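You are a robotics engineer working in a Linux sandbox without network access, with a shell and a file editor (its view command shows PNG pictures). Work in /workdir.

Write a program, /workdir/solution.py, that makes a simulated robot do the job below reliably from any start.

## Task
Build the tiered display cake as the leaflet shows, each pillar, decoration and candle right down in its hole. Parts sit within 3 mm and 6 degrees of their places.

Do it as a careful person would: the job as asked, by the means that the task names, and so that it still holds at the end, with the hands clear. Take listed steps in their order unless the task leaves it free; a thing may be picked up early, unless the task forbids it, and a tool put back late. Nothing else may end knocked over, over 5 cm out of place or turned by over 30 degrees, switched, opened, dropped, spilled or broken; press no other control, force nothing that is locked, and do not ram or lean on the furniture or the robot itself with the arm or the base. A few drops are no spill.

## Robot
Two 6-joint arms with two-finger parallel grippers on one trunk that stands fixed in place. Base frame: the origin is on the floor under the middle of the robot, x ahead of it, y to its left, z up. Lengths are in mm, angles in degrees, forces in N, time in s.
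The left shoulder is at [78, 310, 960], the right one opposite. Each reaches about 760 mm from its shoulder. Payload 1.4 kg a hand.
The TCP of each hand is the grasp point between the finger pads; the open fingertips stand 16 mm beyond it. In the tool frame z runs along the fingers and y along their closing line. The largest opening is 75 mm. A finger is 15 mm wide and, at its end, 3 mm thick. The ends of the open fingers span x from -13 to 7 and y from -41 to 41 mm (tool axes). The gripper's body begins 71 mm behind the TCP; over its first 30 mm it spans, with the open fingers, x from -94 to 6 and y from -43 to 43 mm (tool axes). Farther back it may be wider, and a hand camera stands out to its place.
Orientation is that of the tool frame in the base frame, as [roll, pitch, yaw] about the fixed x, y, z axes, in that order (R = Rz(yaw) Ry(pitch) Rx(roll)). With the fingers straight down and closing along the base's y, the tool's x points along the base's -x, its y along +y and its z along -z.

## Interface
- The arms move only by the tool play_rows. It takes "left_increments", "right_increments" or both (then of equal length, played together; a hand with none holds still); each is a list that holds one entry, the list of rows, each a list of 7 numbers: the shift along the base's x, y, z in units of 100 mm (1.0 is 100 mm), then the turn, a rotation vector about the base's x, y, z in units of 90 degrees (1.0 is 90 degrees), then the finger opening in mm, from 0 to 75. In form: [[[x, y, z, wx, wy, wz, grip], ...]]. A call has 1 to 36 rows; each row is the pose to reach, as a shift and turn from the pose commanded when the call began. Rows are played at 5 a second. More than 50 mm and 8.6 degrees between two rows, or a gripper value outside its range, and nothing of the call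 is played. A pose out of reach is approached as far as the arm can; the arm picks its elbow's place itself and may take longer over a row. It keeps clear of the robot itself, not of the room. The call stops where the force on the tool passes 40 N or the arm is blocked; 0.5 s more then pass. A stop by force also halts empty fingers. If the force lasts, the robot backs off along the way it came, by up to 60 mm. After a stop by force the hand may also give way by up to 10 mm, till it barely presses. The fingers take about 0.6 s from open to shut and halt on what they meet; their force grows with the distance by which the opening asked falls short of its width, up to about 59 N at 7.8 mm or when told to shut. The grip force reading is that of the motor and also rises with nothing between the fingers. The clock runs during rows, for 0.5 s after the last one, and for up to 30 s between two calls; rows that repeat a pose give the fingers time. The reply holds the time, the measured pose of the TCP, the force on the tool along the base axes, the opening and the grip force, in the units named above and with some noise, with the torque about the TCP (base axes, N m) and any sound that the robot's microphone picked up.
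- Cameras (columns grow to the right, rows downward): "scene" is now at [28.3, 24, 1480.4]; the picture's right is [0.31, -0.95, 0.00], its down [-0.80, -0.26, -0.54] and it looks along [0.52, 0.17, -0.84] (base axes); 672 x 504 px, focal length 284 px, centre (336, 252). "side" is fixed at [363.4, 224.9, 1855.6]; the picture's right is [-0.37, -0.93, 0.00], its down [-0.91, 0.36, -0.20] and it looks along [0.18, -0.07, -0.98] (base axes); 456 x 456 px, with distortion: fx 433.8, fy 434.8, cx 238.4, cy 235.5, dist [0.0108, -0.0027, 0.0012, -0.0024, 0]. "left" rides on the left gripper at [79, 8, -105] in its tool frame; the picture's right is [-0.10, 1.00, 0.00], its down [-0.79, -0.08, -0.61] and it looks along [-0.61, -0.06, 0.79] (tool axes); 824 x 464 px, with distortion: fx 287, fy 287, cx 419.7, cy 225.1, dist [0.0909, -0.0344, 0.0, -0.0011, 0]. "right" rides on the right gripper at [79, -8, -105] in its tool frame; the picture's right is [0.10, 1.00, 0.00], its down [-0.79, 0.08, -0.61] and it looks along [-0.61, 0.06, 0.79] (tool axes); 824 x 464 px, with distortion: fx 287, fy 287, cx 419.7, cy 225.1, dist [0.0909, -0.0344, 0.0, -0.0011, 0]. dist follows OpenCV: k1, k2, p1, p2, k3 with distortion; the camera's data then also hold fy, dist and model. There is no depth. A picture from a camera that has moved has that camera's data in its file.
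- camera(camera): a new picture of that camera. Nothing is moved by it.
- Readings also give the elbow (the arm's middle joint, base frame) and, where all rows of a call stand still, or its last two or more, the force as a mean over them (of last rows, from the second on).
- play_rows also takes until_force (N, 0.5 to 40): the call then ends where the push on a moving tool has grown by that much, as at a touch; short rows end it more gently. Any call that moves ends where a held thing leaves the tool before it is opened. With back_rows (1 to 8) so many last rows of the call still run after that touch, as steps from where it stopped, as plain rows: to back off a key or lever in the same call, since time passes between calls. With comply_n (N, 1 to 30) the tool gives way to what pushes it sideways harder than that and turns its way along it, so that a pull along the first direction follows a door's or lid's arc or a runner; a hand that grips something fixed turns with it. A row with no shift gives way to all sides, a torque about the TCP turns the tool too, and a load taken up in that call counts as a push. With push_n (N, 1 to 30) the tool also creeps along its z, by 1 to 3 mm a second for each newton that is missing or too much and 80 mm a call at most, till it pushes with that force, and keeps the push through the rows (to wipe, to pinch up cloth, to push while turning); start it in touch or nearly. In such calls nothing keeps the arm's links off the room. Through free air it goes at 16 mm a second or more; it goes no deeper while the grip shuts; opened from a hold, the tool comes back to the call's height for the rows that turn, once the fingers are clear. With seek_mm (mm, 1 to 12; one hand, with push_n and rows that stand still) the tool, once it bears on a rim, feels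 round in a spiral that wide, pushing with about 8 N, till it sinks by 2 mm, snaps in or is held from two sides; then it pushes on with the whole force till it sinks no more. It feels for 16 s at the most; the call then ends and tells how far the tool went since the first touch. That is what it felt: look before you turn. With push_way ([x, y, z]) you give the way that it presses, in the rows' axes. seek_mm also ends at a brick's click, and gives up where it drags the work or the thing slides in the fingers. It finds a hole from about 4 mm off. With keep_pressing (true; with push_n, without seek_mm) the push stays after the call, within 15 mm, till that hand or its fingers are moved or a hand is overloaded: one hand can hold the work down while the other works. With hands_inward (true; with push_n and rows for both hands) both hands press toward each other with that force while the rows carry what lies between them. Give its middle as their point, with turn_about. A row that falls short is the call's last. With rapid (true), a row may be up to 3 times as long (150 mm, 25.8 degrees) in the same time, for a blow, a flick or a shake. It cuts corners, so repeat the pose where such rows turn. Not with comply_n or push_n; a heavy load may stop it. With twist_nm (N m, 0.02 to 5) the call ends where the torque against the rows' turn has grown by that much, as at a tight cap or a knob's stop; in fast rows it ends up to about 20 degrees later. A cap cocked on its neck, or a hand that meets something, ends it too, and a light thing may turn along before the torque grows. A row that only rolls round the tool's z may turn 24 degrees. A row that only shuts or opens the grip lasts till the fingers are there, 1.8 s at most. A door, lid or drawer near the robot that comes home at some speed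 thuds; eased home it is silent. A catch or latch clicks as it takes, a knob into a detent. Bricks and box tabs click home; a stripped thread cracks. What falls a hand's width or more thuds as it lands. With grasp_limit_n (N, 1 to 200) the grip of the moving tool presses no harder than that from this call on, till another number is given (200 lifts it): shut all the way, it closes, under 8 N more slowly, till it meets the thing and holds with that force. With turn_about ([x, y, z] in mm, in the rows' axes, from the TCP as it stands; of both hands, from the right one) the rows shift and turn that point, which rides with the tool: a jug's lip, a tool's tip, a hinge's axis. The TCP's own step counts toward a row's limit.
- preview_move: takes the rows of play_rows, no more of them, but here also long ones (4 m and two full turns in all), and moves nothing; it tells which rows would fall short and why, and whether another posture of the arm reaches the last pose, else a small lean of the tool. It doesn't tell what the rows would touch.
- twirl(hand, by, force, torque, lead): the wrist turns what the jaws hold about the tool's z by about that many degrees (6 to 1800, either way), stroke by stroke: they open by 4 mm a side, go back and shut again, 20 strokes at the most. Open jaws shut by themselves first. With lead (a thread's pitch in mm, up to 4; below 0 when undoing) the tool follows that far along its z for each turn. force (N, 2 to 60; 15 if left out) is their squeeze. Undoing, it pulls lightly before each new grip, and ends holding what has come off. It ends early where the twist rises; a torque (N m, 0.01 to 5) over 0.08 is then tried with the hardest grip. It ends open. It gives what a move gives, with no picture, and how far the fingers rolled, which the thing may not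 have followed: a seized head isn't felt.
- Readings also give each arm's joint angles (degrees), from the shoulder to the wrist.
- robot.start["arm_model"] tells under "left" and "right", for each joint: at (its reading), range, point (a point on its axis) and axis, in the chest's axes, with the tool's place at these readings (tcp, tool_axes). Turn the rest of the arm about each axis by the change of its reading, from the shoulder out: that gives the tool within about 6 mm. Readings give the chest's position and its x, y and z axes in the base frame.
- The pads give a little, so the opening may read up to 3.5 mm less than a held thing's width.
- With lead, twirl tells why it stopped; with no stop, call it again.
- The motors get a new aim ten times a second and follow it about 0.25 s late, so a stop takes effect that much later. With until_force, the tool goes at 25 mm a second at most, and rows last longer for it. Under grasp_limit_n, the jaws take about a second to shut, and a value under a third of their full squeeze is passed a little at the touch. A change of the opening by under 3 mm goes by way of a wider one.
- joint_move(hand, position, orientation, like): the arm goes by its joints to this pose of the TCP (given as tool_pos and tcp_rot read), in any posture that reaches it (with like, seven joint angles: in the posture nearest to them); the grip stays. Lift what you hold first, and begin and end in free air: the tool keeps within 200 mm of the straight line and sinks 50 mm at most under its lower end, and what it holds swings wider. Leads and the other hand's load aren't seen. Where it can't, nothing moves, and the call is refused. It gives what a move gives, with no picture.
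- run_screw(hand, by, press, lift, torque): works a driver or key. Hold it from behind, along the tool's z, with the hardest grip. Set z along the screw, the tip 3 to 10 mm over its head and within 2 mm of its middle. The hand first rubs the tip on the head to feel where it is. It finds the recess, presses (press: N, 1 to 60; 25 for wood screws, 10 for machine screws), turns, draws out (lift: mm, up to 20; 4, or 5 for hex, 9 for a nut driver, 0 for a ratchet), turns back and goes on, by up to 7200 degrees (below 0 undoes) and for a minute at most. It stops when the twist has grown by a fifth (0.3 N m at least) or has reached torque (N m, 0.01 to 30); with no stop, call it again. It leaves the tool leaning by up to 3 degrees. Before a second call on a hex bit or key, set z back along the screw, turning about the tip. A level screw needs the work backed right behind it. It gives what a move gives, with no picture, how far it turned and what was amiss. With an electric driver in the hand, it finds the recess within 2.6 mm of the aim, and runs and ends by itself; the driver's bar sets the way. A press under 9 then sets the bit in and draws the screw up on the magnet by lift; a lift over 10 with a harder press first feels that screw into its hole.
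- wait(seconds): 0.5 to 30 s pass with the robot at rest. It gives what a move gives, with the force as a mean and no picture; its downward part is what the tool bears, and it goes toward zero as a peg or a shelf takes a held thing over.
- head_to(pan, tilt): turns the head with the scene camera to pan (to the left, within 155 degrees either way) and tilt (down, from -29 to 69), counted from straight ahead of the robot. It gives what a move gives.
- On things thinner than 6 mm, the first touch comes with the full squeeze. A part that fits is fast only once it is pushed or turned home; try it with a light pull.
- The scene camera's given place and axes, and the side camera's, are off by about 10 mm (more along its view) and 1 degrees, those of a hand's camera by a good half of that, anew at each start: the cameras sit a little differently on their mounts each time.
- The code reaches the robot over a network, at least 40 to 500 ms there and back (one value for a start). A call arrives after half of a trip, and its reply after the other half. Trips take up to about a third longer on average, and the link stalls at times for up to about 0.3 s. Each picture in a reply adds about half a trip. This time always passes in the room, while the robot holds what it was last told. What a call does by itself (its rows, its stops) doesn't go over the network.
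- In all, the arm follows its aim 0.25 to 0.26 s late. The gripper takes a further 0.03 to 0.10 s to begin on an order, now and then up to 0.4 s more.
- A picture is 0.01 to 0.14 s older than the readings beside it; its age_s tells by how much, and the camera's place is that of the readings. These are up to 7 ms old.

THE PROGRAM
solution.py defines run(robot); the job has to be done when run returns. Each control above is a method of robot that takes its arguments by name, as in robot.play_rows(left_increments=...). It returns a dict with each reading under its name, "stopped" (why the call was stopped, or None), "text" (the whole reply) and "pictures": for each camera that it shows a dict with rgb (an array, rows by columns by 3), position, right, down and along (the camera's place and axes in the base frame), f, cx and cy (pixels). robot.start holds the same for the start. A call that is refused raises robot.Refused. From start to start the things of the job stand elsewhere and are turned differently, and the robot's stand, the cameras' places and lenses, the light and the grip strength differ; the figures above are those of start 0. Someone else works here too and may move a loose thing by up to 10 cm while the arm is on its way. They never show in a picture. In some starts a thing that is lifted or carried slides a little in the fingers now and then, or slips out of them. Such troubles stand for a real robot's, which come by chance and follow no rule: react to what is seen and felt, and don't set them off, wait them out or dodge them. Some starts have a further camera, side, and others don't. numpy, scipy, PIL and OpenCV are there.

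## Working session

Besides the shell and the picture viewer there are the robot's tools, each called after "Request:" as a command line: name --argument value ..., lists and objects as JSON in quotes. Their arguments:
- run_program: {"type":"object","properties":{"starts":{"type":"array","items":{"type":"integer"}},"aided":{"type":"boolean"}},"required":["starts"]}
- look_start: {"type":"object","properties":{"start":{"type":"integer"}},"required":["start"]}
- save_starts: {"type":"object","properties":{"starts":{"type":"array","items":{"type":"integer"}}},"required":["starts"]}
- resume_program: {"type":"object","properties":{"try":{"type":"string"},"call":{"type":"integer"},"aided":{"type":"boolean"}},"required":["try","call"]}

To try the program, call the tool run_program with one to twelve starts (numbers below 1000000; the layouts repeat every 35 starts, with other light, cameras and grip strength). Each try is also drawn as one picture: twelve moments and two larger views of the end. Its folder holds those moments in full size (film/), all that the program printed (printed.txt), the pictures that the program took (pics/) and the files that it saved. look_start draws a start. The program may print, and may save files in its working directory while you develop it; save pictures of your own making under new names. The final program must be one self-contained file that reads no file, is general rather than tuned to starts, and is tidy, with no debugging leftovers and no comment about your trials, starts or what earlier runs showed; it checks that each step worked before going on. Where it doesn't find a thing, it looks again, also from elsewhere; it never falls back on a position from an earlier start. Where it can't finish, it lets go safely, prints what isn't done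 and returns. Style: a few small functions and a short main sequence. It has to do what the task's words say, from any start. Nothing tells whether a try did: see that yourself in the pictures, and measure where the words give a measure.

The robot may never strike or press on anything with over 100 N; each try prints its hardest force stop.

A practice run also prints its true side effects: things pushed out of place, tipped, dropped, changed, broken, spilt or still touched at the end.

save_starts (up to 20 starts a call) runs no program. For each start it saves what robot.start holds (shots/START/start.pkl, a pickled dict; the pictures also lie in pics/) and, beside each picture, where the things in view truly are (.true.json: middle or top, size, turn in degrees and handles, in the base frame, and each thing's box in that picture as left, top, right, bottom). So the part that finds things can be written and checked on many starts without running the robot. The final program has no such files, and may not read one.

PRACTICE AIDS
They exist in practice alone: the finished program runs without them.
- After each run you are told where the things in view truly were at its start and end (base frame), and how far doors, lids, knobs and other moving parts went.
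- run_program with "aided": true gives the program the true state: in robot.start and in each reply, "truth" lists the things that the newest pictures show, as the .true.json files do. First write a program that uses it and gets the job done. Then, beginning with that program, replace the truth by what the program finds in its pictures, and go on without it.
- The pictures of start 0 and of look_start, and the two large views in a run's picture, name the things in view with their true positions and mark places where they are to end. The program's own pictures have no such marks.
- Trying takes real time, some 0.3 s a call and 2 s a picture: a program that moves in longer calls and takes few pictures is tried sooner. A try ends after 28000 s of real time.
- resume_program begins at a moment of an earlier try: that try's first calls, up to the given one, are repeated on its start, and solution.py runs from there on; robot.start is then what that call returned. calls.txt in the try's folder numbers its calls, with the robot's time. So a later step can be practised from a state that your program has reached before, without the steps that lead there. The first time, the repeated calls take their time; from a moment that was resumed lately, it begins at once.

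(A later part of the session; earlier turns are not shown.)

```bash
cd /workdir; cat src/a_geometry.py src/b_shapes.py src/c_vision.py
```

```text
from dataclasses import dataclass, field
from itertools import product

import cv2
import numpy as np
from scipy.linalg import block_diag
from scipy.spatial import ConvexHull
from scipy.spatial.transform import Rotation

# ---------------------------------------------------------------- geometry
# Poses are 4 x 4 matrices; lengths are in mm and angles in degrees.

UP = np.array([0.0, 0.0, 1.0])


def pose(place=(0, 0, 0), turn=(0, 0, 0)):
    """The pose with this origin and this rotation vector."""
    result = np.eye(4)
    result[:3, :3] = Rotation.from_rotvec(turn, degrees=True).as_matrix()
    result[:3, 3] = place
    return result


def upright(place, yaw=0.0):
    return pose(place, (0, 0, yaw))


def tool_pose(place, heading, lean):
    """The fingers close level and lean from straight down toward the heading."""
    return upright(place, heading) @ pose(turn=(0, 180 - lean, 0))


def inverse(frame):
    return np.linalg.inv(frame)


def apply(frame, points):
    return np.asarray(points, float) @ frame[:3, :3].T + frame[:3, 3]


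def origin(frame):
    return frame[:3, 3].copy()


def shifted(frame, by):
    result = frame.copy()
    result[:3, 3] += by
    return result


def nudged(frame, step):
    """The frame shifted by step[:3] and turned about its origin by step[3:]."""
    result = pose(turn=step[3:]) @ frame
    result[:3, 3] = frame[:3, 3] + step[:3]
    return result


def step_between(start, end):
    turn = Rotation.from_matrix(end[:3, :3] @ start[:3, :3].T).as_rotvec(degrees=True)
    return np.r_[origin(end) - origin(start), turn]


def unit(vectors):
    vectors = np.asarray(vectors, float)
    return vectors / np.maximum(np.linalg.norm(vectors, axis=-1, keepdims=True), 1e-9)


def length(vector):
    return float(np.linalg.norm(vector))


def bearing(vector):
    return float(np.degrees(np.arctan2(vector[1], vector[0])))


def yaw_of(frame):
    return bearing(frame[:3, 0])


def angle_between(a, b):
    return float(np.degrees(np.arccos(np.clip(unit(a) @ unit(b), -1, 1))))


def wrapped(angle, period=360):
    return (angle + period / 2) % period - period / 2


def circle(count):
    angles = np.linspace(0, 2 * np.pi, count, endpoint=False)
    return np.c_[np.cos(angles), np.sin(angles), np.zeros(count)]


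# ---------------------------------------------------------------- shapes
# A shape gives its outline as seen from an eye: rows of point, tangent, outward
# direction and colour. A colour is a mix of red, green and blue that is high inside.

DARK = (-0.4, -0.5, -0.2)
LIGHT = (0.3, 0.4, 0.3)
GOLD = (0.15, 0.85, -1.0)
RED = (1.0, -2.0, 0.6)
GREEN = (-1.0, 1.0, -0.4)
TEAL = (-1.0, 0.6, 0.4)
PURPLE = (0.0, -1.0, 1.0)
PINK = (0.9, -1.6, 0.7)
WOOD = (1.2, 0.0, -1.4)


def outline_rows(points, tangents, outward, colour):
    return np.hstack(np.broadcast_arrays(points, tangents, outward, np.asarray(colour, float)))


class Ring:
    """A level circle drawn on a surface, such as the mouth of a hole."""

    def __init__(self, centre, radius, colour, outward=None, spacing=1.2):
        radial = circle(int(np.clip(2 * np.pi * radius / spacing, 20, 120)))
        self.rows = outline_rows(np.add(centre, radius * radial), np.cross(UP, radial),
                                 radial if outward is None else outward, colour)

    def outline(self, eye):
        return self.rows


class Edges:
    """Straight edges, each given as (from, to, outward)."""

    def __init__(self, edges, colour, spacing=4.0):
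        rows = []
        for start, end, outward in edges:
            along = np.subtract(end, start)
            count = max(1, int(length(along) / spacing))
            points = start + np.outer((np.arange(count) + 0.5) / count, along)
            rows.append(outline_rows(points, unit(along), outward, colour))
        self.rows = np.vstack(rows)

    def outline(self, eye):
        return self.rows


class Slab:
    """A polygon, given anticlockwise, that is drawn out between two heights."""

    def __init__(self, corners, low, high, colour, spacing):
        corners = np.c_[corners, np.zeros(len(corners))]
        ahead = np.roll(corners, -1, 0)
        self.rows = Edges([(a, b, np.cross(unit(b - a), UP)) for a, b in zip(corners, ahead)], colour, spacing).rows
        self.low, self.high = low, high

    def outline(self, eye):
        rows = self.rows.copy()
        facing = ((eye - rows[:, :3]) * rows[:, 6:9]).sum(1) > 0
        rows[:, 2] = np.where(facing == (2 * eye[2] > self.low + self.high), self.low, self.high)
        return rows


class Lathe:
    """A solid of revolution, given from the bottom up as (height, radius)."""

    def __init__(self, profile, colour, spacing=1.5):
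        self.z, self.r = np.array(profile, float).T
        self.colour = colour
        self.middle = UP * (self.z[0] + self.z[-1]) / 2
        self.bound = np.hypot(self.z - self.middle[2], self.r).max()
        rise, spread = np.diff(self.z), np.diff(self.r)
        normals = unit(np.c_[rise, -spread])
        flank = []
        for i in np.flatnonzero(rise > 0.2):
            count = max(1, round(np.hypot(rise[i], spread[i]) / spacing))
            for share in (np.arange(count) + 0.5) / count:
                flank.append((self.z[i] + share * rise[i], self.r[i] + share * spread[i], *normals[i]))
        self.flank = np.array(flank)
        corners = unit(np.vstack([(0, -1), normals]) + np.vstack([normals, (0, 1)]))
        rims = []
        for z, r, (out, up) in zip(self.z, self.r, corners):
            radial = circle(int(np.clip(2 * np.pi * r / spacing, 8, 120)))
            rims.append(outline_rows(r * radial + z * UP, np.cross(UP, radial), out * radial + up * UP, colour or DARK))
        self.rims = np.vstack(rims)

    def outline(self, eye):
        if self.colour is None:
            return np.zeros((0, 12))
        z, r, out, up = self.flank.T
        cosine = (r * out - (eye[2] - z) * up) / (out * max(np.hypot(*eye[:2]), 1e-6))
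        rows = [self.rims]
        for side in (-1, 1):
            angle = np.arctan2(eye[1], eye[0]) + side * np.arccos(np.clip(cosine, -1, 1))
            radial = np.c_[np.cos(angle), np.sin(angle), 0 * angle]
            normal = radial * out[:, None] + np.outer(up, UP)
            rows.append(outline_rows(radial * r[:, None] + np.outer(z, UP), np.cross(normal, np.cross(UP, radial)),
                                     normal, self.colour)[abs(cosine) < 1])
        rows = np.vstack(rows)
        return rows[~self.hides(eye, eye + 3 * (rows[:, :3] + 0.2 * rows[:, 6:9] - eye))]

    def hides(self, eye, points):
        """Whether the solid lies between the eye and each point."""
        keep = np.diff(self.z) > 1e-3
        z0, z1, r0, r1 = self.z[:-1][keep], self.z[1:][keep], self.r[:-1][keep], self.r[1:][keep]
        way = points - eye
        climb = np.where(abs(way[:, 2:]) < 1e-6, 1e-6, way[:, 2:])
        ends = (z0 - eye[2]) / climb, (z1 - eye[2]) / climb
        first, last = np.maximum(np.minimum(*ends), 0), np.minimum(np.maximum(*ends), 1)
        slope = (r1 - r0) / (z1 - z0)
        radius, growth = r0 + slope * (eye[2] - z0), slope * climb
        a = (way[:, :2] ** 2).sum(1, keepdims=True) - growth ** 2
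        b = (way[:, :2] @ eye[:2])[:, None] - radius * growth
        c = eye[:2] @ eye[:2] - radius ** 2
        nearest = np.clip(-b / np.where(a > 1e-9, a, 1e-9), first, last)
        gap = np.min([(a * t + 2 * b) * t + c for t in (first, nearest, last)], axis=0)
        return ((gap < 0) & (first < last)).any(1)


class Block:
    """A convex solid that hides what is behind it."""

    def __init__(self, corners):
        corners = np.array(corners, float)
        self.planes = ConvexHull(corners).equations
        self.middle = corners.mean(0)
        self.bound = np.linalg.norm(corners - self.middle, axis=1).max()

    def outline(self, eye):
        return np.zeros((0, 12))

    def hides(self, eye, points):
        height = self.planes[:, :3] @ eye + self.planes[:, 3]
        climb = (points - eye) @ self.planes[:, :3].T
        crossing = -height / np.where(abs(climb) < 1e-9, 1e-9, climb)
        enter = np.where(climb < 0, crossing, 0).max(1)
        leave = np.where(climb >= 0, crossing, 1).min(1)
        return np.maximum(enter, 0) < np.minimum(leave, 1)


def box_corners(xs, ys, zs):
    return np.array([(x, y, z) for x in xs for y in ys for z in zs], float)


def placed(shapes, frame=np.eye(4)):
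    """A model is a list of (shape, pose)."""
    return [(shape, frame) for shape in shapes]


def moved(model, frame):
    return [(shape, frame @ local) for shape, local in model]


# ---------------------------------------------------------------- vision

def camera_pose(picture):
    """Where a picture's own data put its camera."""
    left, _, right = np.linalg.svd(np.array([picture[axis] for axis in ('right', 'down', 'along')]).T)
    frame = pose(picture['position'])
    frame[:3, :3] = left @ right
    return frame


class Shot:
    """A picture and the pose of its camera."""

    def __init__(self, picture, frame, balance=1.0):
        self.rgb = picture['rgb'].astype(np.float32) * np.float32(balance)
        self.smooth = cv2.GaussianBlur(self.rgb, (0, 0), 0.7)
        self.frame = frame
        self.focal = np.array([picture['f'], picture.get('fy', picture['f'])])
        self.centre = np.array([picture['cx'], picture['cy']])
        self.dist = np.array(picture.get('dist', np.zeros(5)), float)
        self.size = np.array(self.rgb.shape[1::-1])

    @property
    def eye(self):
        return origin(self.frame)

    def project(self, points):
        local = (np.atleast_2d(points) - self.eye) @ self.frame[:3, :3]
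        x, y = (local[:, :2] / np.maximum(local[:, 2:], 1e-3)).T
        k1, k2, p1, p2, _ = self.dist
        square = np.minimum(x * x + y * y, 3.2)
        scale = 1 + k1 * square + k2 * square ** 2
        bent = np.c_[x * scale + 2 * p1 * x * y + p2 * (square + 2 * x * x),
                     y * scale + p1 * (square + 2 * y * y) + 2 * p2 * x * y]
        return bent * self.focal + self.centre

    def rays(self, pixels):
        plain = (np.array(pixels, float).reshape(-1, 1, 2) - self.centre) / self.focal
        plain = cv2.undistortPoints(plain, np.eye(3), self.dist).reshape(-1, 2)
        return unit(np.c_[plain, np.ones(len(plain))] @ self.frame[:3, :3].T)

    def on_level(self, pixels, height):
        rays = self.rays(pixels)
        return self.eye + rays * ((height - self.eye[2]) / np.minimum(rays[:, 2:], -1e-3))

    def shows(self, pixels, margin=3):
        return ((pixels > margin) & (pixels < self.size - 1 - margin)).all(-1)

    def colours(self, pixels):
        flat = np.ascontiguousarray(pixels, np.float32).reshape(len(pixels), -1, 2)
        found = cv2.remap(self.smooth, flat, None, cv2.INTER_LINEAR, borderMode=cv2.BORDER_REPLICATE)
        return found.reshape(*pixels.shape[:-1], 3)


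def hidden(eye, points, model, owners=-1):
    """Which points lie behind a solid of the model, other than their own."""
    result, rays = np.zeros(len(points), bool), unit(points - eye)
    for index, (shape, frame) in enumerate(model):
        if hasattr(shape, 'hides'):
            middle = apply(frame, shape.middle) - eye
            near = (middle @ middle - (rays @ middle) ** 2 < shape.bound ** 2) & ~result & (owners != index)
            if near.any():
                back = inverse(frame)
                result[near] = shape.hides(apply(back, eye), apply(back, points[near]))
    return result


def visible_outline(shot, model, screens=()):
    """Points on the model's visible outline, with their pixels, outward normals and colours."""
    rows, owners = [], []
    for index, (shape, frame) in enumerate(model):
        local = shape.outline(apply(inverse(frame), shot.eye))
        rows.append(np.c_[apply(frame, local[:, :3]), local[:, 3:6] @ frame[:3, :3].T,
                          local[:, 6:9] @ frame[:3, :3].T, local[:, 9:]])
        owners += [index] * len(local)
    rows, owners = np.vstack(rows), np.array(owners, int)
    inside = shot.shows(shot.project(rows[:, :3]), 5)
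    rows, owners = rows[inside], owners[inside]
    probes = rows[:, :3] + 1.5 * unit(shot.eye - rows[:, :3])
    rows = rows[~hidden(shot.eye, probes, [*model, *screens], owners)]
    points = rows[:, :3]
    pixels = shot.project(points)
    tangents = unit(shot.project(points + 0.1 * rows[:, 3:6]) - pixels)
    normals = np.c_[tangents[:, 1], -tangents[:, 0]]
    normals *= np.sign(((shot.project(points + 0.1 * rows[:, 6:9]) - pixels) * normals).sum(1, keepdims=True))
    return points, pixels, normals, rows[:, 9:]


def edge_profiles(shot, pixels, normals, colours, offsets):
    """How sharply each point's colour falls off, at these offsets along its normal."""
    spots = pixels[:, None] + offsets[None, :, None] * normals[:, None]
    fall = shot.colours(spots - normals[:, None]) - shot.colours(spots + normals[:, None])
    return np.einsum('nkc,nc->nk', fall, colours)


def find_edges(shot, pixels, normals, colours, reach):
    """The offset and strength of the best edge near each outline point."""
    offsets = np.arange(-reach, reach + 0.1, 0.5)
    fall = edge_profiles(shot, pixels, normals, colours, offsets)
    peaks = (fall[:, 1:-1] >= fall[:, :-2]) & (fall[:, 1:-1] > fall[:, 2:])
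    score = peaks * fall[:, 1:-1] * np.exp(-0.7 * (offsets[1:-1] / reach) ** 2)
    best, row = score.argmax(1) + 1, np.arange(len(fall))
    before, at, after = fall[row, best - 1], fall[row, best], fall[row, best + 1]
    finer = np.clip(0.5 * (before - after) / np.minimum(before - 2 * at + after, -1e-6), -1, 1)
    return offsets[best] + 0.5 * finer, np.where(score.max(1) > 0, at, 0)


def best_shift(shot, pixels, normals, colours, reach):
    """The shift in the picture that lays most of an outline on edges of its colour."""
    pick = np.linspace(0, len(pixels) - 1, min(len(pixels), 260)).astype(int)
    pixels, normals, colours = pixels[pick], normals[pick], colours[pick]
    centre = np.zeros(2)
    for span, stride in ((reach, 3.0), (3, 1.0)):
        line = np.arange(-span, span + 0.1, stride)
        shifts = centre + np.stack(np.meshgrid(line, line), -1).reshape(-1, 2)
        spots, across = pixels[:, None] + shifts[None], normals[:, None] * (stride + 0.5)
        fall = np.einsum('nkc,nc->nk', shot.colours(spots - across) - shot.colours(spots + across), colours)
        centre = shifts[np.clip(fall, -8, 30).sum(0).argmax()]
    return centre


def pixel_jacobian(shot, points, pixels, frame):
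    """How the pixels move with each of the six parts of a nudge of the frame."""
    motions = [np.broadcast_to(axis, points.shape) for axis in np.eye(3)]
    motions += [np.radians(np.cross(axis, points - origin(frame))) for axis in np.eye(3)]
    return np.stack([(shot.project(points + 0.01 * motion) - pixels) / 0.01 for motion in motions], -1)


def spread(place, tilt, yaw):
    """The covariance of a guessed pose."""
    return np.diag(np.r_[np.broadcast_to(place, 3), tilt, tilt, yaw].astype(float) ** 2)


def carried(doubt, pivot, frame):
    """A covariance given at a pivot, as it tells on a frame that rides with it."""
    lever = np.eye(6)
    lever[:3, 3:] = np.radians(np.cross(np.eye(3), origin(frame) - origin(pivot))).T
    return lever @ doubt @ lever.T


@dataclass
class Fit:
    frame: np.ndarray
    share: float        # of the visible outline that lies on edges
    count: int          # of the outline's visible points

    @property
    def worth(self):
        return self.share * min(1, self.count / 60)


def slide_onto(shot, model, frame, doubt, screens, reach):
    """The pose near this one that a shift of the whole outline in the picture suggests."""
    points, pixels, normals, colours = visible_outline(shot, moved(model, frame), screens)
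    if len(points) < 12:
        return frame
    mean = pixel_jacobian(shot, points, pixels, frame).mean(0)
    gain = doubt @ mean.T @ np.linalg.inv(mean @ doubt @ mean.T + np.eye(2))
    return nudged(frame, gain @ best_shift(shot, pixels, normals, colours, reach))


class Evidence:
    """A model's visible outline, set against the nearest edges in a picture."""

    def __init__(self, shot, model, screens, reach):
        self.shot = shot
        self.points, self.pixels, self.normals, colours = visible_outline(shot, model, screens)
        self.offsets, self.strength = np.zeros((2, len(self.points)))
        if len(self.points):
            self.offsets, self.strength = find_edges(shot, self.pixels, self.normals, colours, reach)

    def jacobian(self, frame):
        """How the outline moves across itself with each of the six parts of a nudge of a frame."""
        return np.einsum('nik,ni->nk', pixel_jacobian(self.shot, self.points, self.pixels, frame), self.normals)

    def matches(self):
        pixels_per_mm = self.shot.focal[0] / ((self.points - self.shot.eye) @ self.shot.frame[:3, 2])
        return (self.strength > 5) & (abs(self.offsets) < np.maximum(1.3, 0.8 * pixels_per_mm))


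def robust_step(evidence, jacobian, prior, back, reach):
    """The step that best lays the outlines on their edges, against the pull back to the guess."""
    offsets = np.concatenate([item.offsets for item in evidence])
    trust = np.clip((np.concatenate([item.strength for item in evidence]) - 3) / 12, 0, 1)
    step = np.zeros(len(prior))
    for scale in (reach / 2, reach / 3, reach / 4, reach / 4):
        weights = trust / (1 + ((offsets - jacobian @ step) / scale) ** 2) ** 2 / (2 + 2 * scale ** 2)
        step = np.linalg.solve(prior + jacobian.T @ (jacobian * weights[:, None]),
                               prior @ back + jacobian.T @ (weights * offsets))
    return step


def fit(shot, model, guess, doubt, screens=(), search=0, reaches=(10, 7, 5, 3.5, 2.5, 2.5), start=None):
    """Moves a model from its guessed pose till its outline lies on the picture's edges."""
    frame = guess if start is None else start
    if search:
        frame = slide_onto(shot, model, frame, doubt, screens, search)
    for reach in reaches:
        seen = Evidence(shot, moved(model, frame), screens, reach)
        if len(seen.points) < 12:
            return Fit(guess, 0.0, 0)
        step = robust_step([seen], seen.jacobian(frame), np.linalg.inv(doubt), step_between(frame, guess), reach)
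        frame = nudged(frame, step)
    return Fit(frame, seen.matches().mean(), len(seen.points))


def fit_widely(shot, model, guess, doubt, screens, search):
    """The best of several fits, begun at the guess and at poses strewn round it."""
    best, chance = fit(shot, model, guess, doubt, screens, search=15), np.random.default_rng(0)
    for attempt in range(6):
        if best.share > (0.8 if attempt < 3 else 0.6):
            break
        strewn = chance.multivariate_normal(np.zeros(6), doubt) * min(attempt, 0.75)
        start = nudged(best.frame if best.share > 0.4 else guess, strewn)
        found = fit(shot, model, guess, doubt, screens, search, (18, 14, 10, 7, 5, 3.5, 2.5, 2.5), start)
        if found.worth > best.worth + 0.01:
            best = found
    return best


def fit_turn(shot, model, frame, doubt, screens, span):
    """Fits a nearly round model anew, from the turn at which most of its outline lies on edges."""
    def score(turned):
        _, pixels, normals, colours = visible_outline(shot, moved(model, turned), screens)
        return find_edges(shot, pixels, normals, colours, 2)[1].clip(0, 25).mean() if len(pixels) else 0
    best = max((frame @ upright((0, 0, 0), turn) for turn in np.arange(-span, span + 1, 2.5)), key=score)
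    return fit(shot, model, best, doubt, screens, reaches=(5, 3.5, 2.5, 2.5))


def best_in_tile(shot, model, frame, side, stride):
    """The score and pose of the best level shift of a model within a square round a pose."""
    points, _, normals, colours = visible_outline(shot, moved(model, frame))
    if len(points) < 30:
        return 0.0, frame
    pick = np.linspace(0, len(points) - 1, min(len(points), 120)).astype(int)
    line = np.arange(-side / 2, side / 2, stride)
    shifts = box_corners(line, line, [0])
    spots = shot.project((points[pick, None] + shifts).reshape(-1, 3)).reshape(len(pick), -1, 2)
    across = normals[pick, None] * max(1.2, 0.6 * stride * shot.focal[0] / length(origin(frame) - shot.eye))
    fall = np.einsum('nkc,nc->nk', shot.colours(spots - across) - shot.colours(spots + across), colours[pick])
    scores = (np.clip(fall, -8, 24) * shot.shows(spots)).mean(0)
    return scores.max(), shifted(frame, shifts[scores.argmax()])


def search(shot, model, frames, doubt, screens=(), side=160, stride=5):
    """The best fit of a model in the squares round these poses."""
    tiles = sorted((best_in_tile(shot, model, frame, side, stride) for frame in frames), key=lambda tile: -tile[0])
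    fits = [fit(shot, model, frame, doubt, screens, reaches=(5, 4, 3, 2.5, 2)) for _, frame in tiles[:5]]
    return max(fits, key=lambda found: found.worth)
```

```bash
cd /workdir; cat src/d_hand.py src/d_things.py src/e_kinematics.py src/e_room.py src/f_arm.py
```

```text
# ---------------------------------------------------------------- the hand
# In the tool frame; y counts outward from a finger's pad.

FINGER_BACK = [(6.1, 0, 15.8), (6.3, 2.6, 16), (6.4, 7.5, -11.3), (6.5, 23.5, -49.4)]
FINGER_PAD = [(6.1, 0, 15.8), (-4.7, 0, 16.2), (-16.6, 0, 2.1), (-44.6, 0, -37.8)]
FINGER_SOLIDS = [
    [(7, -0.4, 16.8), (7, 3.4, 16.8), (-5.3, -0.4, 16.8), (-5.3, 3.4, 16.8),
     (7, -0.4, -11.3), (7, 8.3, -11.3), (-27, -0.4, -11.3), (-27, 8.3, -11.3)],
    [(7, -0.4, -11.3), (7, 8.3, -11.3), (-27, -0.4, -11.3), (-27, 8.3, -11.3),
     (7, -0.4, -54), (7, 26.5, -54), (-59, -0.4, -54), (-59, 26.5, -54)],
    [(x, y, z) for x, z in ((7, -54), (-59, -54), (7, -71), (-94, -71)) for y in (-0.4, 26.5)]]
PALM = box_corners((-94, 9), (-50, 50), (-60, -105))
TIP = np.array([6.3, 0.0, 16.0])        # the lowest point of leaning fingers


def on_finger(points, side, gap):
    return (np.array(points, float) + (0, gap / 2, 0)) * (1, side, 1)


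def finger_edges(gap):
    edges = []
    for side in (-1, 1):
        back, pad = on_finger(FINGER_BACK, side, gap), on_finger(FINGER_PAD, side, gap)
        edges += [(back[0], back[1], (1, 0, 1))]
        edges += [(a, b, (0, side, 0)) for a, b in zip(back[1:], back[2:])]
        edges += [(a, b, (0, -side, 0)) for a, b in zip(pad, pad[1:])]
    return placed([Edges(edges, DARK, 1.0)])


def hand_solids(gap):
    return placed([Block(on_finger(solid, side, gap)) for solid in FINGER_SOLIDS for side in (-1, 1)] + [Block(PALM)])


def box_points(spans, spacing):
    """Points on the faces of a box."""
    points = box_corners(*(np.linspace(*span, 2 + int((span[1] - span[0]) / spacing)) for span in spans))
    return points[((points == points.min(0)) | (points == points.max(0))).any(1)]


def hand_points(gap, side):
    """Points on the fingers, the gripper's body and its camera."""
    finger = []
    for z in (16, 13, 10, 6, 2, -3, -8, -14, -20, -27, -35, -44, -53, -62):
        far = np.interp(z, (-71, -53, -37.8, 2.1, 16), (-94, -57, -44.6, -16.6, -4.7))
        thick = np.interp(z, (-53, -11.3, 16), (25, 7.5, 2.6))
        finger += [(x, y, z) for x in np.linspace(6.4, far, 5) for y in (0, thick)] + [(6.4, thick / 2, z)]
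    y = 8 if side == 'left' else -8
    return np.vstack([on_finger(finger, 1, gap), on_finger(finger, -1, gap),
                      box_points(((-97, 9), (-46, 46), (-101, -61)), 20),
                      box_points(((-77, -11), (-33, 33), (-200, -101)), 30),
                      box_points(((64, 98), (y - 17, y + 17), (-127, -91)), 14),
                      np.linspace((0, y, -135), (70, y, -115), 7)])


def camera_on_tool(picture, stated, gap):
    """The hand camera's true pose on the tool, from where it sees the open fingers."""
    shot, model = Shot(picture, stated), finger_edges(gap)
    fits = [fit(shot, model, pose(depth * stated[:3, 2]), spread(7, 0.5, 0.5), search=40,
                reaches=(14, 10, 7, 5, 3, 2, 2)) for depth in (0, -8, 8)]
    best = max(fits, key=lambda found: found.share)
    return inverse(best.frame) @ stated, best.share

# ---------------------------------------------------------------- the things
# A thing's origin is where it rests on its parent; a tier's or rack's is in the middle of its top.

TABLE_TOP = 740.0


@dataclass(eq=False)
class Kind:
    name: str
    model: list                     # what is seen of it
    solids: list                    # rounded prisms: half depth, half width, radius, bottom, top
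    stand: float = 0.0              # height of its origin when it stands on the table
    peg: float = 0.0                # how far it sinks into its place
    bore: float = 0.0               # the radius of its hole
    grip: float = 0.0               # height at which it is held
    width: float = 0.0              # its width there
    pinch: tuple = (-1, 0, 7)       # where that point lies in the tool frame
    period: float = 0.0             # the turn after which it looks the same; 0 if it is round
    squeeze: float = 18.0           # N
    weight: float = 0.0
    places: dict = field(default_factory=dict)      # where other kinds go in it

    @property
    def bottom(self):
        return min(solid[3] for solid in self.solids)

    @property
    def top(self):
        return max(solid[4] for solid in self.solids)


def round_about(radius, height=0.0, start=0.0):
    return [apply(upright(height * UP, start + turn), (radius, 0, 0)) for turn in (0, 90, 180, 270)]


def holes(places, radius):
    return [Ring((x, y, 0), radius, DARK) for x, y, _ in places]


def discs(*rows):
    return [(0, 0, *row) for row in rows]


def stem(long, colour):
    return Lathe([(-long, 0.8), (3.5 - long, 2.6), (0, 2.6)], colour, 1.0)


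def heart_shape():
    t = np.linspace(2 * np.pi, 0, 56, endpoint=False)
    across = 22 * np.sin(t) ** 3
    high = 31.6 + 1.375 * (13 * np.cos(t) - 5 * np.cos(2 * t) - 2 * np.cos(3 * t) - np.cos(4 * t))
    return [(Slab(np.c_[across, high], -3, 3, GOLD, 1.5), pose(turn=np.ones(3) * 120 / np.sqrt(3)))]


def rack(name, height, places):
    corners = [(55, -125), (55, 125), (-55, 125), (-55, -125)]
    shapes = [Slab(corners, -height, 0, WOOD, 4), Block(box_corners((-55, 55), (-125, 125), (-height, 0)))]
    shapes += [hole for part, spots in places.items() for hole in holes(spots, part.bore)]
    return Kind(name, placed(shapes), [(55, 125, 0, -height, 0)], stand=height, period=360, places=places)


BELL = Kind('bell', placed([Lathe([(0, 16.6), (2, 16.6), (8, 12.3), (24, 10.6), (29.2, 8.7), (32, 2.5), (34, 2.5),
                                   (37, 3.8), (41.5, 1.5)], GOLD), stem(23.5, GOLD)]),
            discs((3, -24, 0), (16.6, 0, 5), (12.3, 5, 30), (4, 30, 42)), peg=24, bore=3.8, grip=22, width=22)
PILLAR = Kind('pillar', placed([Lathe([(-32, 2.2), (-26, 5), (0, 5), (0, 11.5), (3.8, 11.5), (8, 8.4), (47.5, 8.4),
                                       (55, 11.5), (60, 11.5)], LIGHT), Ring((0, 0, 60), 6.8, DARK)]),
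              discs((5, -32, 0), (11.5, 0, 6), (8.4, 6, 51), (11.5, 51, 60)), peg=32, bore=5.8, grip=54, width=22.5)
ROSE = Kind('rose', placed([Lathe([(0, 7.6), (4, 13.1), (10, 15.2), (17.3, 16.5), (17.5, 11.5), (21, 11.3), (23.5, 5)],
                                  RED, 2.2), stem(23.5, GREEN)]),
            discs((3, -24, 0), (15.5, 0, 18), (10, 18, 23)), peg=24, bore=3.8, grip=14, width=30, pinch=(1, 0, 10))
CANDLE = Kind('candle', placed([Lathe([(0, 4), (63, 4), (66, 1.5)], PURPLE)]),
              discs((4, 0, 68)), peg=10, bore=4.7, grip=52, width=8)
HOLDER = Kind('candle holder', placed([Lathe([(0, 7.4), (11, 9), (14, 9)], TEAL), stem(16, TEAL)]),
              discs((3, -16, 0), (9, 0, 14)), peg=16, bore=3.6, grip=12, width=17, pinch=(2.5, 0, 11),
              places={CANDLE: [(0, 0, 4)]})
HEART = Kind('heart', heart_shape() + placed([Lathe([(0, 7.4), (2.5, 7.4)], GOLD), stem(20, GOLD)]),
             discs((3, -20, 0), (7.4, 0, 22)) + [(0, 19, 3, 22, 48)], peg=20, bore=3.8, grip=37, width=44, period=180)
SMALL_TIER = Kind('small tier', placed([Lathe([(-34.4, 28), (-2.4, 28), (0, 25.6)], LIGHT, 2.5),
                                        Ring((0, 0, -34.4), 28, PINK, UP, 2.5),
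                                        Lathe([(-42.8, 28.2), (-34.4, 28.2)], PINK, 2.5), *holes([(0, 0, 0)], 3.8)]),
                  discs((28, -45, 0)), stand=45, peg=30, grip=-13, width=56, squeeze=25, weight=0.3, places={HEART: [(0, 0, 0)]})
PINK_TIER = Kind('pink tier', placed([Lathe([(-53, 58), (-2.4, 58), (0, 55.6)], PINK, 3),
                                      Lathe([(0, 6.5), (28, 6.5), (30, 5)], (-0.3, 1, 0.3)),
                                      Lathe([(-60, 67.5), (-58, 67.5)], LIGHT, 6), *holes(round_about(43), 3.6)]),
                 discs((53, -73.4, -61), (68, -61, -56), (58, -56, 0), (6.5, 0, 30)), stand=73.4, peg=12.4, grip=18,
                 width=13, period=90, squeeze=45, weight=1.4, places={HOLDER: round_about(43), SMALL_TIER: [(0, 0, 45)]})
LARGE_TIER = Kind('large tier', placed([Lathe([(-49.2, 97), (-2.3, 97), (0, 94.7)], LIGHT, 5),
                                        Ring((0, 0, -49.2), 97.3, PINK, UP, 5),
                                        Lathe([(-63.8, 97.3), (-49.2, 97.3)], PINK, 5),
                                        Ring((0, 0, -70.8), 118, LIGHT, None, 8),
                                        *holes([(0, 0, 0), *round_about(76)], 4), *holes(round_about(46.7, 0, 45), 6.1)]),
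                  discs((118, -82, -70), (98, -70, 0)), stand=82, period=90,
                  places={BELL: [(0, 0, 0)], PILLAR: round_about(46.7, 0, 45), ROSE: round_about(76),
                          PINK_TIER: [(0, 0, 121)]})
HIGH_RACK = rack('high rack', 42, {PILLAR: [(28, y, 0) for y in (-50, 0, 50, 100)],
                                   ROSE: [(-28, y, 0) for y in (-50, 0, 50, 100)], BELL: [(-28, -100, 0)]})
LOW_RACK = rack('low rack', 26, {CANDLE: [(28, y, -20) for y in (50, 0, -50, -100)],
                                 HOLDER: [(-28, y, 0) for y in (50, 0, -50, -100)], HEART: [(0, 100, 0)]})


class Thing:
    """A thing stands on the table, or rides on its parent: another thing or a hand."""

    def __init__(self, kind, frame=np.eye(4), parent=None):
        self.kind, self.parent, self.children = kind, None, []
        self.put(frame, parent)

    @property
    def frame(self):
        return self.parent.frame @ self.local if self.parent else self.local

    @property
    def root(self):
        return self.lineage()[-1]

    @property
    def sunk(self):
        """How far it has to be lifted to come free."""
        return max(self.kind.peg, -self.local[2, 3]) if self.parent else 0.0

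    def put(self, frame, parent):
        if self.parent:
            self.parent.children.remove(self)
        if parent:
            parent.children.append(self)
        self.parent = parent
        self.correct(frame)

    def family(self, but=()):
        return [self] + [member for child in self.children if child not in but for member in child.family(but)]

    def lineage(self):
        return [self] + (self.parent.lineage() if self.parent else [])

    def correct(self, frame):
        self.local = inverse(self.parent.frame) @ frame if self.parent else frame


def model_of(things, seen_from=np.eye(4)):
    return [entry for thing in things for entry in moved(thing.kind.model, inverse(seen_from) @ thing.frame)]


def full_rack(kind):
    result = Thing(kind)
    for part, places in kind.places.items():
        for place in places:
            Thing(part, pose(place), result)
    return result


# ---------------------------------------------------------------- kinematics
# Joints: swing, shoulder, elbow, wrist pitch, wrist yaw, roll.

UPPER_ARM, FOREARM, WRIST_LINK, SHOULDER_OFFSET = 264.0, 252.3, 74.0, 20.0
LOWEST, HIGHEST = np.array([[-150, -90, 8, -71, -85, -115], [150, 100, 145, 99, 85, 115]])
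WRIST_IN_TOOL = np.array([-44.0, 0.0, -166.4])


def arm_joints(base, tool):
    """The joint angles for a tool pose, and how far the arm is from its limits there."""
    wrist, (x, y, z) = apply(tool, WRIST_IN_TOOL) - base, tool[:3, :3].T
    swing = np.arctan2(wrist[1], wrist[0])
    ahead, across = np.array([[np.cos(swing), np.sin(swing), 0], [-np.sin(swing), np.cos(swing), 0]])
    pitch = np.arctan2(z @ ahead, z[2]) % (2 * np.pi)
    out = wrist @ ahead - SHOULDER_OFFSET - WRIST_LINK * np.sin(pitch)
    high = wrist[2] - WRIST_LINK * np.cos(pitch)
    span = np.hypot(out, high)
    elbow = np.arccos(np.clip((span ** 2 - UPPER_ARM ** 2 - FOREARM ** 2) / (2 * UPPER_ARM * FOREARM), -1, 0.99))
    shoulder = np.arctan2(out, high) - np.arctan2(FOREARM * np.sin(elbow), UPPER_ARM + FOREARM * np.cos(elbow))
    unrolled = ahead * np.cos(pitch) - UP * np.sin(pitch)
    joints = np.degrees([swing, shoulder, elbow, pitch - shoulder - elbow, np.arcsin(np.clip(z @ across, -1, 1)),
                         np.arctan2(-unrolled @ y, unrolled @ x)])
    return joints, min(UPPER_ARM + FOREARM - span, *3 * (joints - LOWEST)[3:], *3 * (HIGHEST - joints)[2:])


def arm_tool(base, joints):
    """The tool pose for these joint angles."""
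    frame = upright(base, joints[0]) @ pose((SHOULDER_OFFSET, 0, 0))
    for angle, link in zip(joints[1:4], (UPPER_ARM, FOREARM, WRIST_LINK)):
        frame = frame @ pose(turn=(0, angle, 0)) @ pose((0, 0, link))
    return frame @ pose(turn=(-joints[4], 0, 0)) @ pose(turn=(0, 0, joints[5])) @ pose(-WRIST_IN_TOOL)


def link_points(base, joints):
    """Points along the middle of the forearm and the wrist."""
    pitch = np.radians(np.cumsum(joints[1:4]))
    links = np.c_[np.sin(pitch), np.zeros(3), np.cos(pitch)] * [[UPPER_ARM], [FOREARM], [WRIST_LINK]]
    elbow, end, wrist = apply(upright(base, joints[0]), links.cumsum(0) + (SHOULDER_OFFSET, 0, 0))
    return np.vstack([np.linspace(elbow, end, 6), wrist])


# ---------------------------------------------------------------- room to move

TRUNK = np.eye(4), [(45, 170, 40, 600, 1500)]


def solids_of(things):
    return [(inverse(thing.frame), thing.kind.solids) for thing in things]


def clouds(frames, points):
    return np.array([apply(frame, points) for frame in frames])


def clearance(cloud, solids, most=30.0, floor=TABLE_TOP):
    """For each set of points, its least distance from the table and the solids."""
    least, square = np.minimum(cloud[..., 2].min(1) - floor, most), (cloud ** 2).sum(-1)
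    for back, prisms in solids:
        bound = max(length((depth + radius, width + radius, max(-low, high))) for depth, width, radius, low, high in prisms)
        middle = origin(inverse(back))
        which, near = np.nonzero(square - 2 * cloud @ middle + middle @ middle < (bound + most) ** 2)
        x, y, z = apply(back, cloud[which, near]).T
        for depth, width, radius, low, high in prisms:
            x_out, y_out = abs(x) - depth, abs(y) - width
            out = np.hypot(x_out.clip(0), y_out.clip(0)) + np.maximum(x_out, y_out).clip(max=0) - radius
            over = np.maximum(low - z, z - high)
            np.minimum.at(least, which, np.hypot(out.clip(0), over.clip(0)) + np.maximum(out, over).clip(max=0))
    return least


# ---------------------------------------------------------------- the arms

FRICTION = np.array([0.25, 0.9, 0.7, 0.55, 0.48, 0.37])     # how far each joint trails its command
SHAKE = FRICTION * (1, 1, -1, 1, 1, 1)                      # frees every joint but hardly moves the tool
STIFFNESS = np.array([80, 80, 80, 10, 10, 10])              # N m for each radian that it trails
MOST_ROWS = 36


class Trouble(Exception):
    """A step did not work."""


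class Lost(Trouble):
    """A thing is not where it was."""

    def __init__(self, thing):
        super().__init__(f'the {thing.kind.name} is not where it was')
        self.thing = thing


def plain_numbers(values):
    return np.asarray(values, float).tolist()


def straight_path(start, goal, pace=25.0, turn=4.5):
    step = step_between(start, goal)
    count = int(max(1, np.ceil(length(step[:3]) / pace), np.ceil(length(step[3:]) / turn)))
    return [nudged(start, step * (k + 1) / count) for k in range(count)]


class Arm:
    """One arm. Its frame is the tool's true pose: the reading, corrected by what its camera has seen."""

    def __init__(self, robot, side):
        self.robot, self.side, self.children = robot, side, []
        self.base = np.array([60.0, 300.0 if side == 'left' else -300.0, 960.0])
        self.read(robot.start)
        self.command, self.opening = self.reading, 75.0
        self.offset, self.twist = np.zeros(3), np.eye(4)
        self.camera = inverse(self.reading) @ camera_pose(robot.start['pictures'][side])

    def read(self, reply):
        self.reading = pose(reply[f'{self.side}_tool_pos'])
        self.reading[:3, :3] = Rotation.from_euler('xyz', reply[f'{self.side}_tcp_rot'], degrees=True).as_matrix()
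        self.gap = reply[f'{self.side}_finger_gap']

    @property
    def frame(self):
        return shifted(self.reading @ self.twist, self.offset)

    def lineage(self):
        return [self]

    def correct(self, frame):
        self.offset = origin(frame) - origin(self.reading)
        self.twist[:3, :3] = self.reading[:3, :3].T @ frame[:3, :3]

    def solve(self, goal):
        return arm_joints(self.base, shifted(goal, -self.offset) @ self.twist.T)

    def joints(self, goal):
        return np.clip(self.solve(goal)[0], LOWEST, HIGHEST)

    def reaches(self, goal, slack=4):
        return self.solve(goal)[1] > slack

    def tipped(self, goal, pivot):
        """The goal, tipped toward the shoulder about a point by the few degrees that it takes to reach it."""
        axis = unit(np.cross(pivot - self.base, UP))
        frames = [pose(pivot, tilt * axis) @ pose(-pivot) @ goal for tilt in np.arange(0, 4.1, 0.5)]
        return next((frame for frame in frames if self.joints(frame)[2] > 13), frames[-1])

    def frame_at(self, joints):
        return shifted(arm_tool(self.base, joints) @ self.twist, self.offset)

    def play(self, postures, **options):
        """Commands these joint angles in turn; tells whether all of them were played."""
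        commands = [self.command]
        for joints in postures:
            commands += straight_path(commands[-1], arm_tool(self.base, np.clip(joints, LOWEST - 2, HIGHEST + 2)), 48, 8.4)
        for first in range(1, len(commands), MOST_ROWS):
            part = commands[first:first + MOST_ROWS]
            rows = [plain_numbers([*step_between(self.command, goal) / np.repeat([100, 90], 3), self.opening])
                    for goal in part]
            reply = self.robot.play_rows(**{f'{self.side}_increments': [rows]}, **options)
            self.read(reply)
            self.reply = reply
            if reply['stopped'] or 'short by' in reply['text']:
                self.command = self.reading
                return False
            self.command = part[-1]
        return True

    def give(self, joints, force):
        """How far the joints yield when the fingertips exert this force."""
        tips = np.array([apply(arm_tool(self.base, joints + turn), TIP) for turn in np.vstack([np.zeros(6), np.eye(6)])])
        return np.degrees(np.degrees((tips[1:] - tips[0]) @ force / 1000) / STIFFNESS)

    def lead(self, joints, force=np.zeros(3)):
        """How far the joints' command has to be ahead of them, to bear the load and to exert this force."""
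        force = force + UP * sum(thing.kind.weight for thing in self.children)
        return self.give(joints, force) if force.any() else np.zeros(6)

    def follow(self, path, force=np.zeros(3)):
        """Takes the tool through these poses, leading each joint by its friction and by its give."""
        last, postures = self.joints(self.frame), []
        drag = np.clip(arm_joints(self.base, self.command)[0] - last - self.lead(last), -FRICTION, FRICTION)
        for goal in path:
            joints = self.joints(goal)
            drag = np.where(abs(joints - last) > 0.03, np.sign(joints - last) * FRICTION, drag)
            postures.append(joints + drag + self.lead(joints, force))
            last = joints
        return self.play(postures + postures[-1:])

    def move(self, goal, pace=25.0):
        return self.follow(straight_path(self.frame, goal, pace))

    def settle(self, goal, within=0.9, tries=3):
        """Brings the tool exactly to a pose nearby, with a fading shake that lets the joints slip."""
        count = 28 if within < 1.5 else 10
        swings = np.r_[np.linspace(2.1, 0.2, count) * (-1) ** np.arange(count), 0, 0]
        joints = self.joints(goal)
        for _ in range(tries):
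            self.play(joints + self.lead(joints) + np.outer(swings, SHAKE))
            miss = step_between(self.frame_at(joints), self.frame)
            size = length(miss[:3])
            self.command = nudged(self.command, miss * min(np.clip(size / 4, 0.35, 0.9), 12 / (size + 0.1)))
            LOG('   settle', miss)
            if length(miss[:3] * (1, 1, 0.4)) < within:
                break

    def drift(self, point):
        """How far a point of the tool strays sideways for each millimetre of a dip."""
        out = (point - self.base) * (1, 1, 0)
        return unit(out) * (point[2] - self.base[2]) / (length(out) - SHOULDER_OFFSET)

    def dip(self, depth):
        """Lowers the tool by the shoulder alone, so that no other joint slips."""
        joints = arm_joints(self.base, self.command)[0]
        angle = np.degrees(depth / length((origin(self.frame) - self.base)[:2])) + FRICTION[1]
        self.play([joints + (0, turn, 0, 0, 0, 0) for turn in np.r_[np.linspace(0.5, angle, 6), angle]])

    def grip(self, opening, **options):
        self.opening = float(np.clip(opening, 0, 75))
        self.play([arm_joints(self.base, self.command)[0]] * 3, **options)

    def picture(self):
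        return self.robot.camera(camera=self.side)['pictures'][self.side]

    def look(self):
        return Shot(self.picture(), self.frame @ self.camera)

    def clouds(self, frames, gap=None):
        """Points on the arm, the hand and what it holds, for each of these tool poses."""
        held = [apply(thing.local, circle(12) * (radius + depth, radius + width, 0) + z * UP)
                for thing in self.children for depth, width, radius, *heights in thing.kind.solids for z in heights]
        hand = np.vstack([hand_points(self.gap if gap is None else gap, self.side), *held])
        skin = 38 * np.vstack([circle(6), -UP])
        links = [(link_points(self.base, self.joints(frame))[:, None] + skin).reshape(-1, 3) for frame in frames]
        return np.concatenate([clouds(frames, hand), links], 1)

    def solids(self, frame=None):
        """The arm, as something for the other one to keep away from."""
        frame = self.frame if frame is None else frame
        links = [(pose(-point), discs((45, -45, 45))) for point in link_points(self.base, self.joints(frame))]
        return links + [(inverse(frame), [(0, 30, 25, -60, 20)]),
                        (inverse(frame @ pose((-40, 0, 0))), [(20, 5, 45, -200, -40)]),
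                        (inverse(frame @ pose((55, 0, 0))), [(25, 0, 28, -140, -85)])]
```

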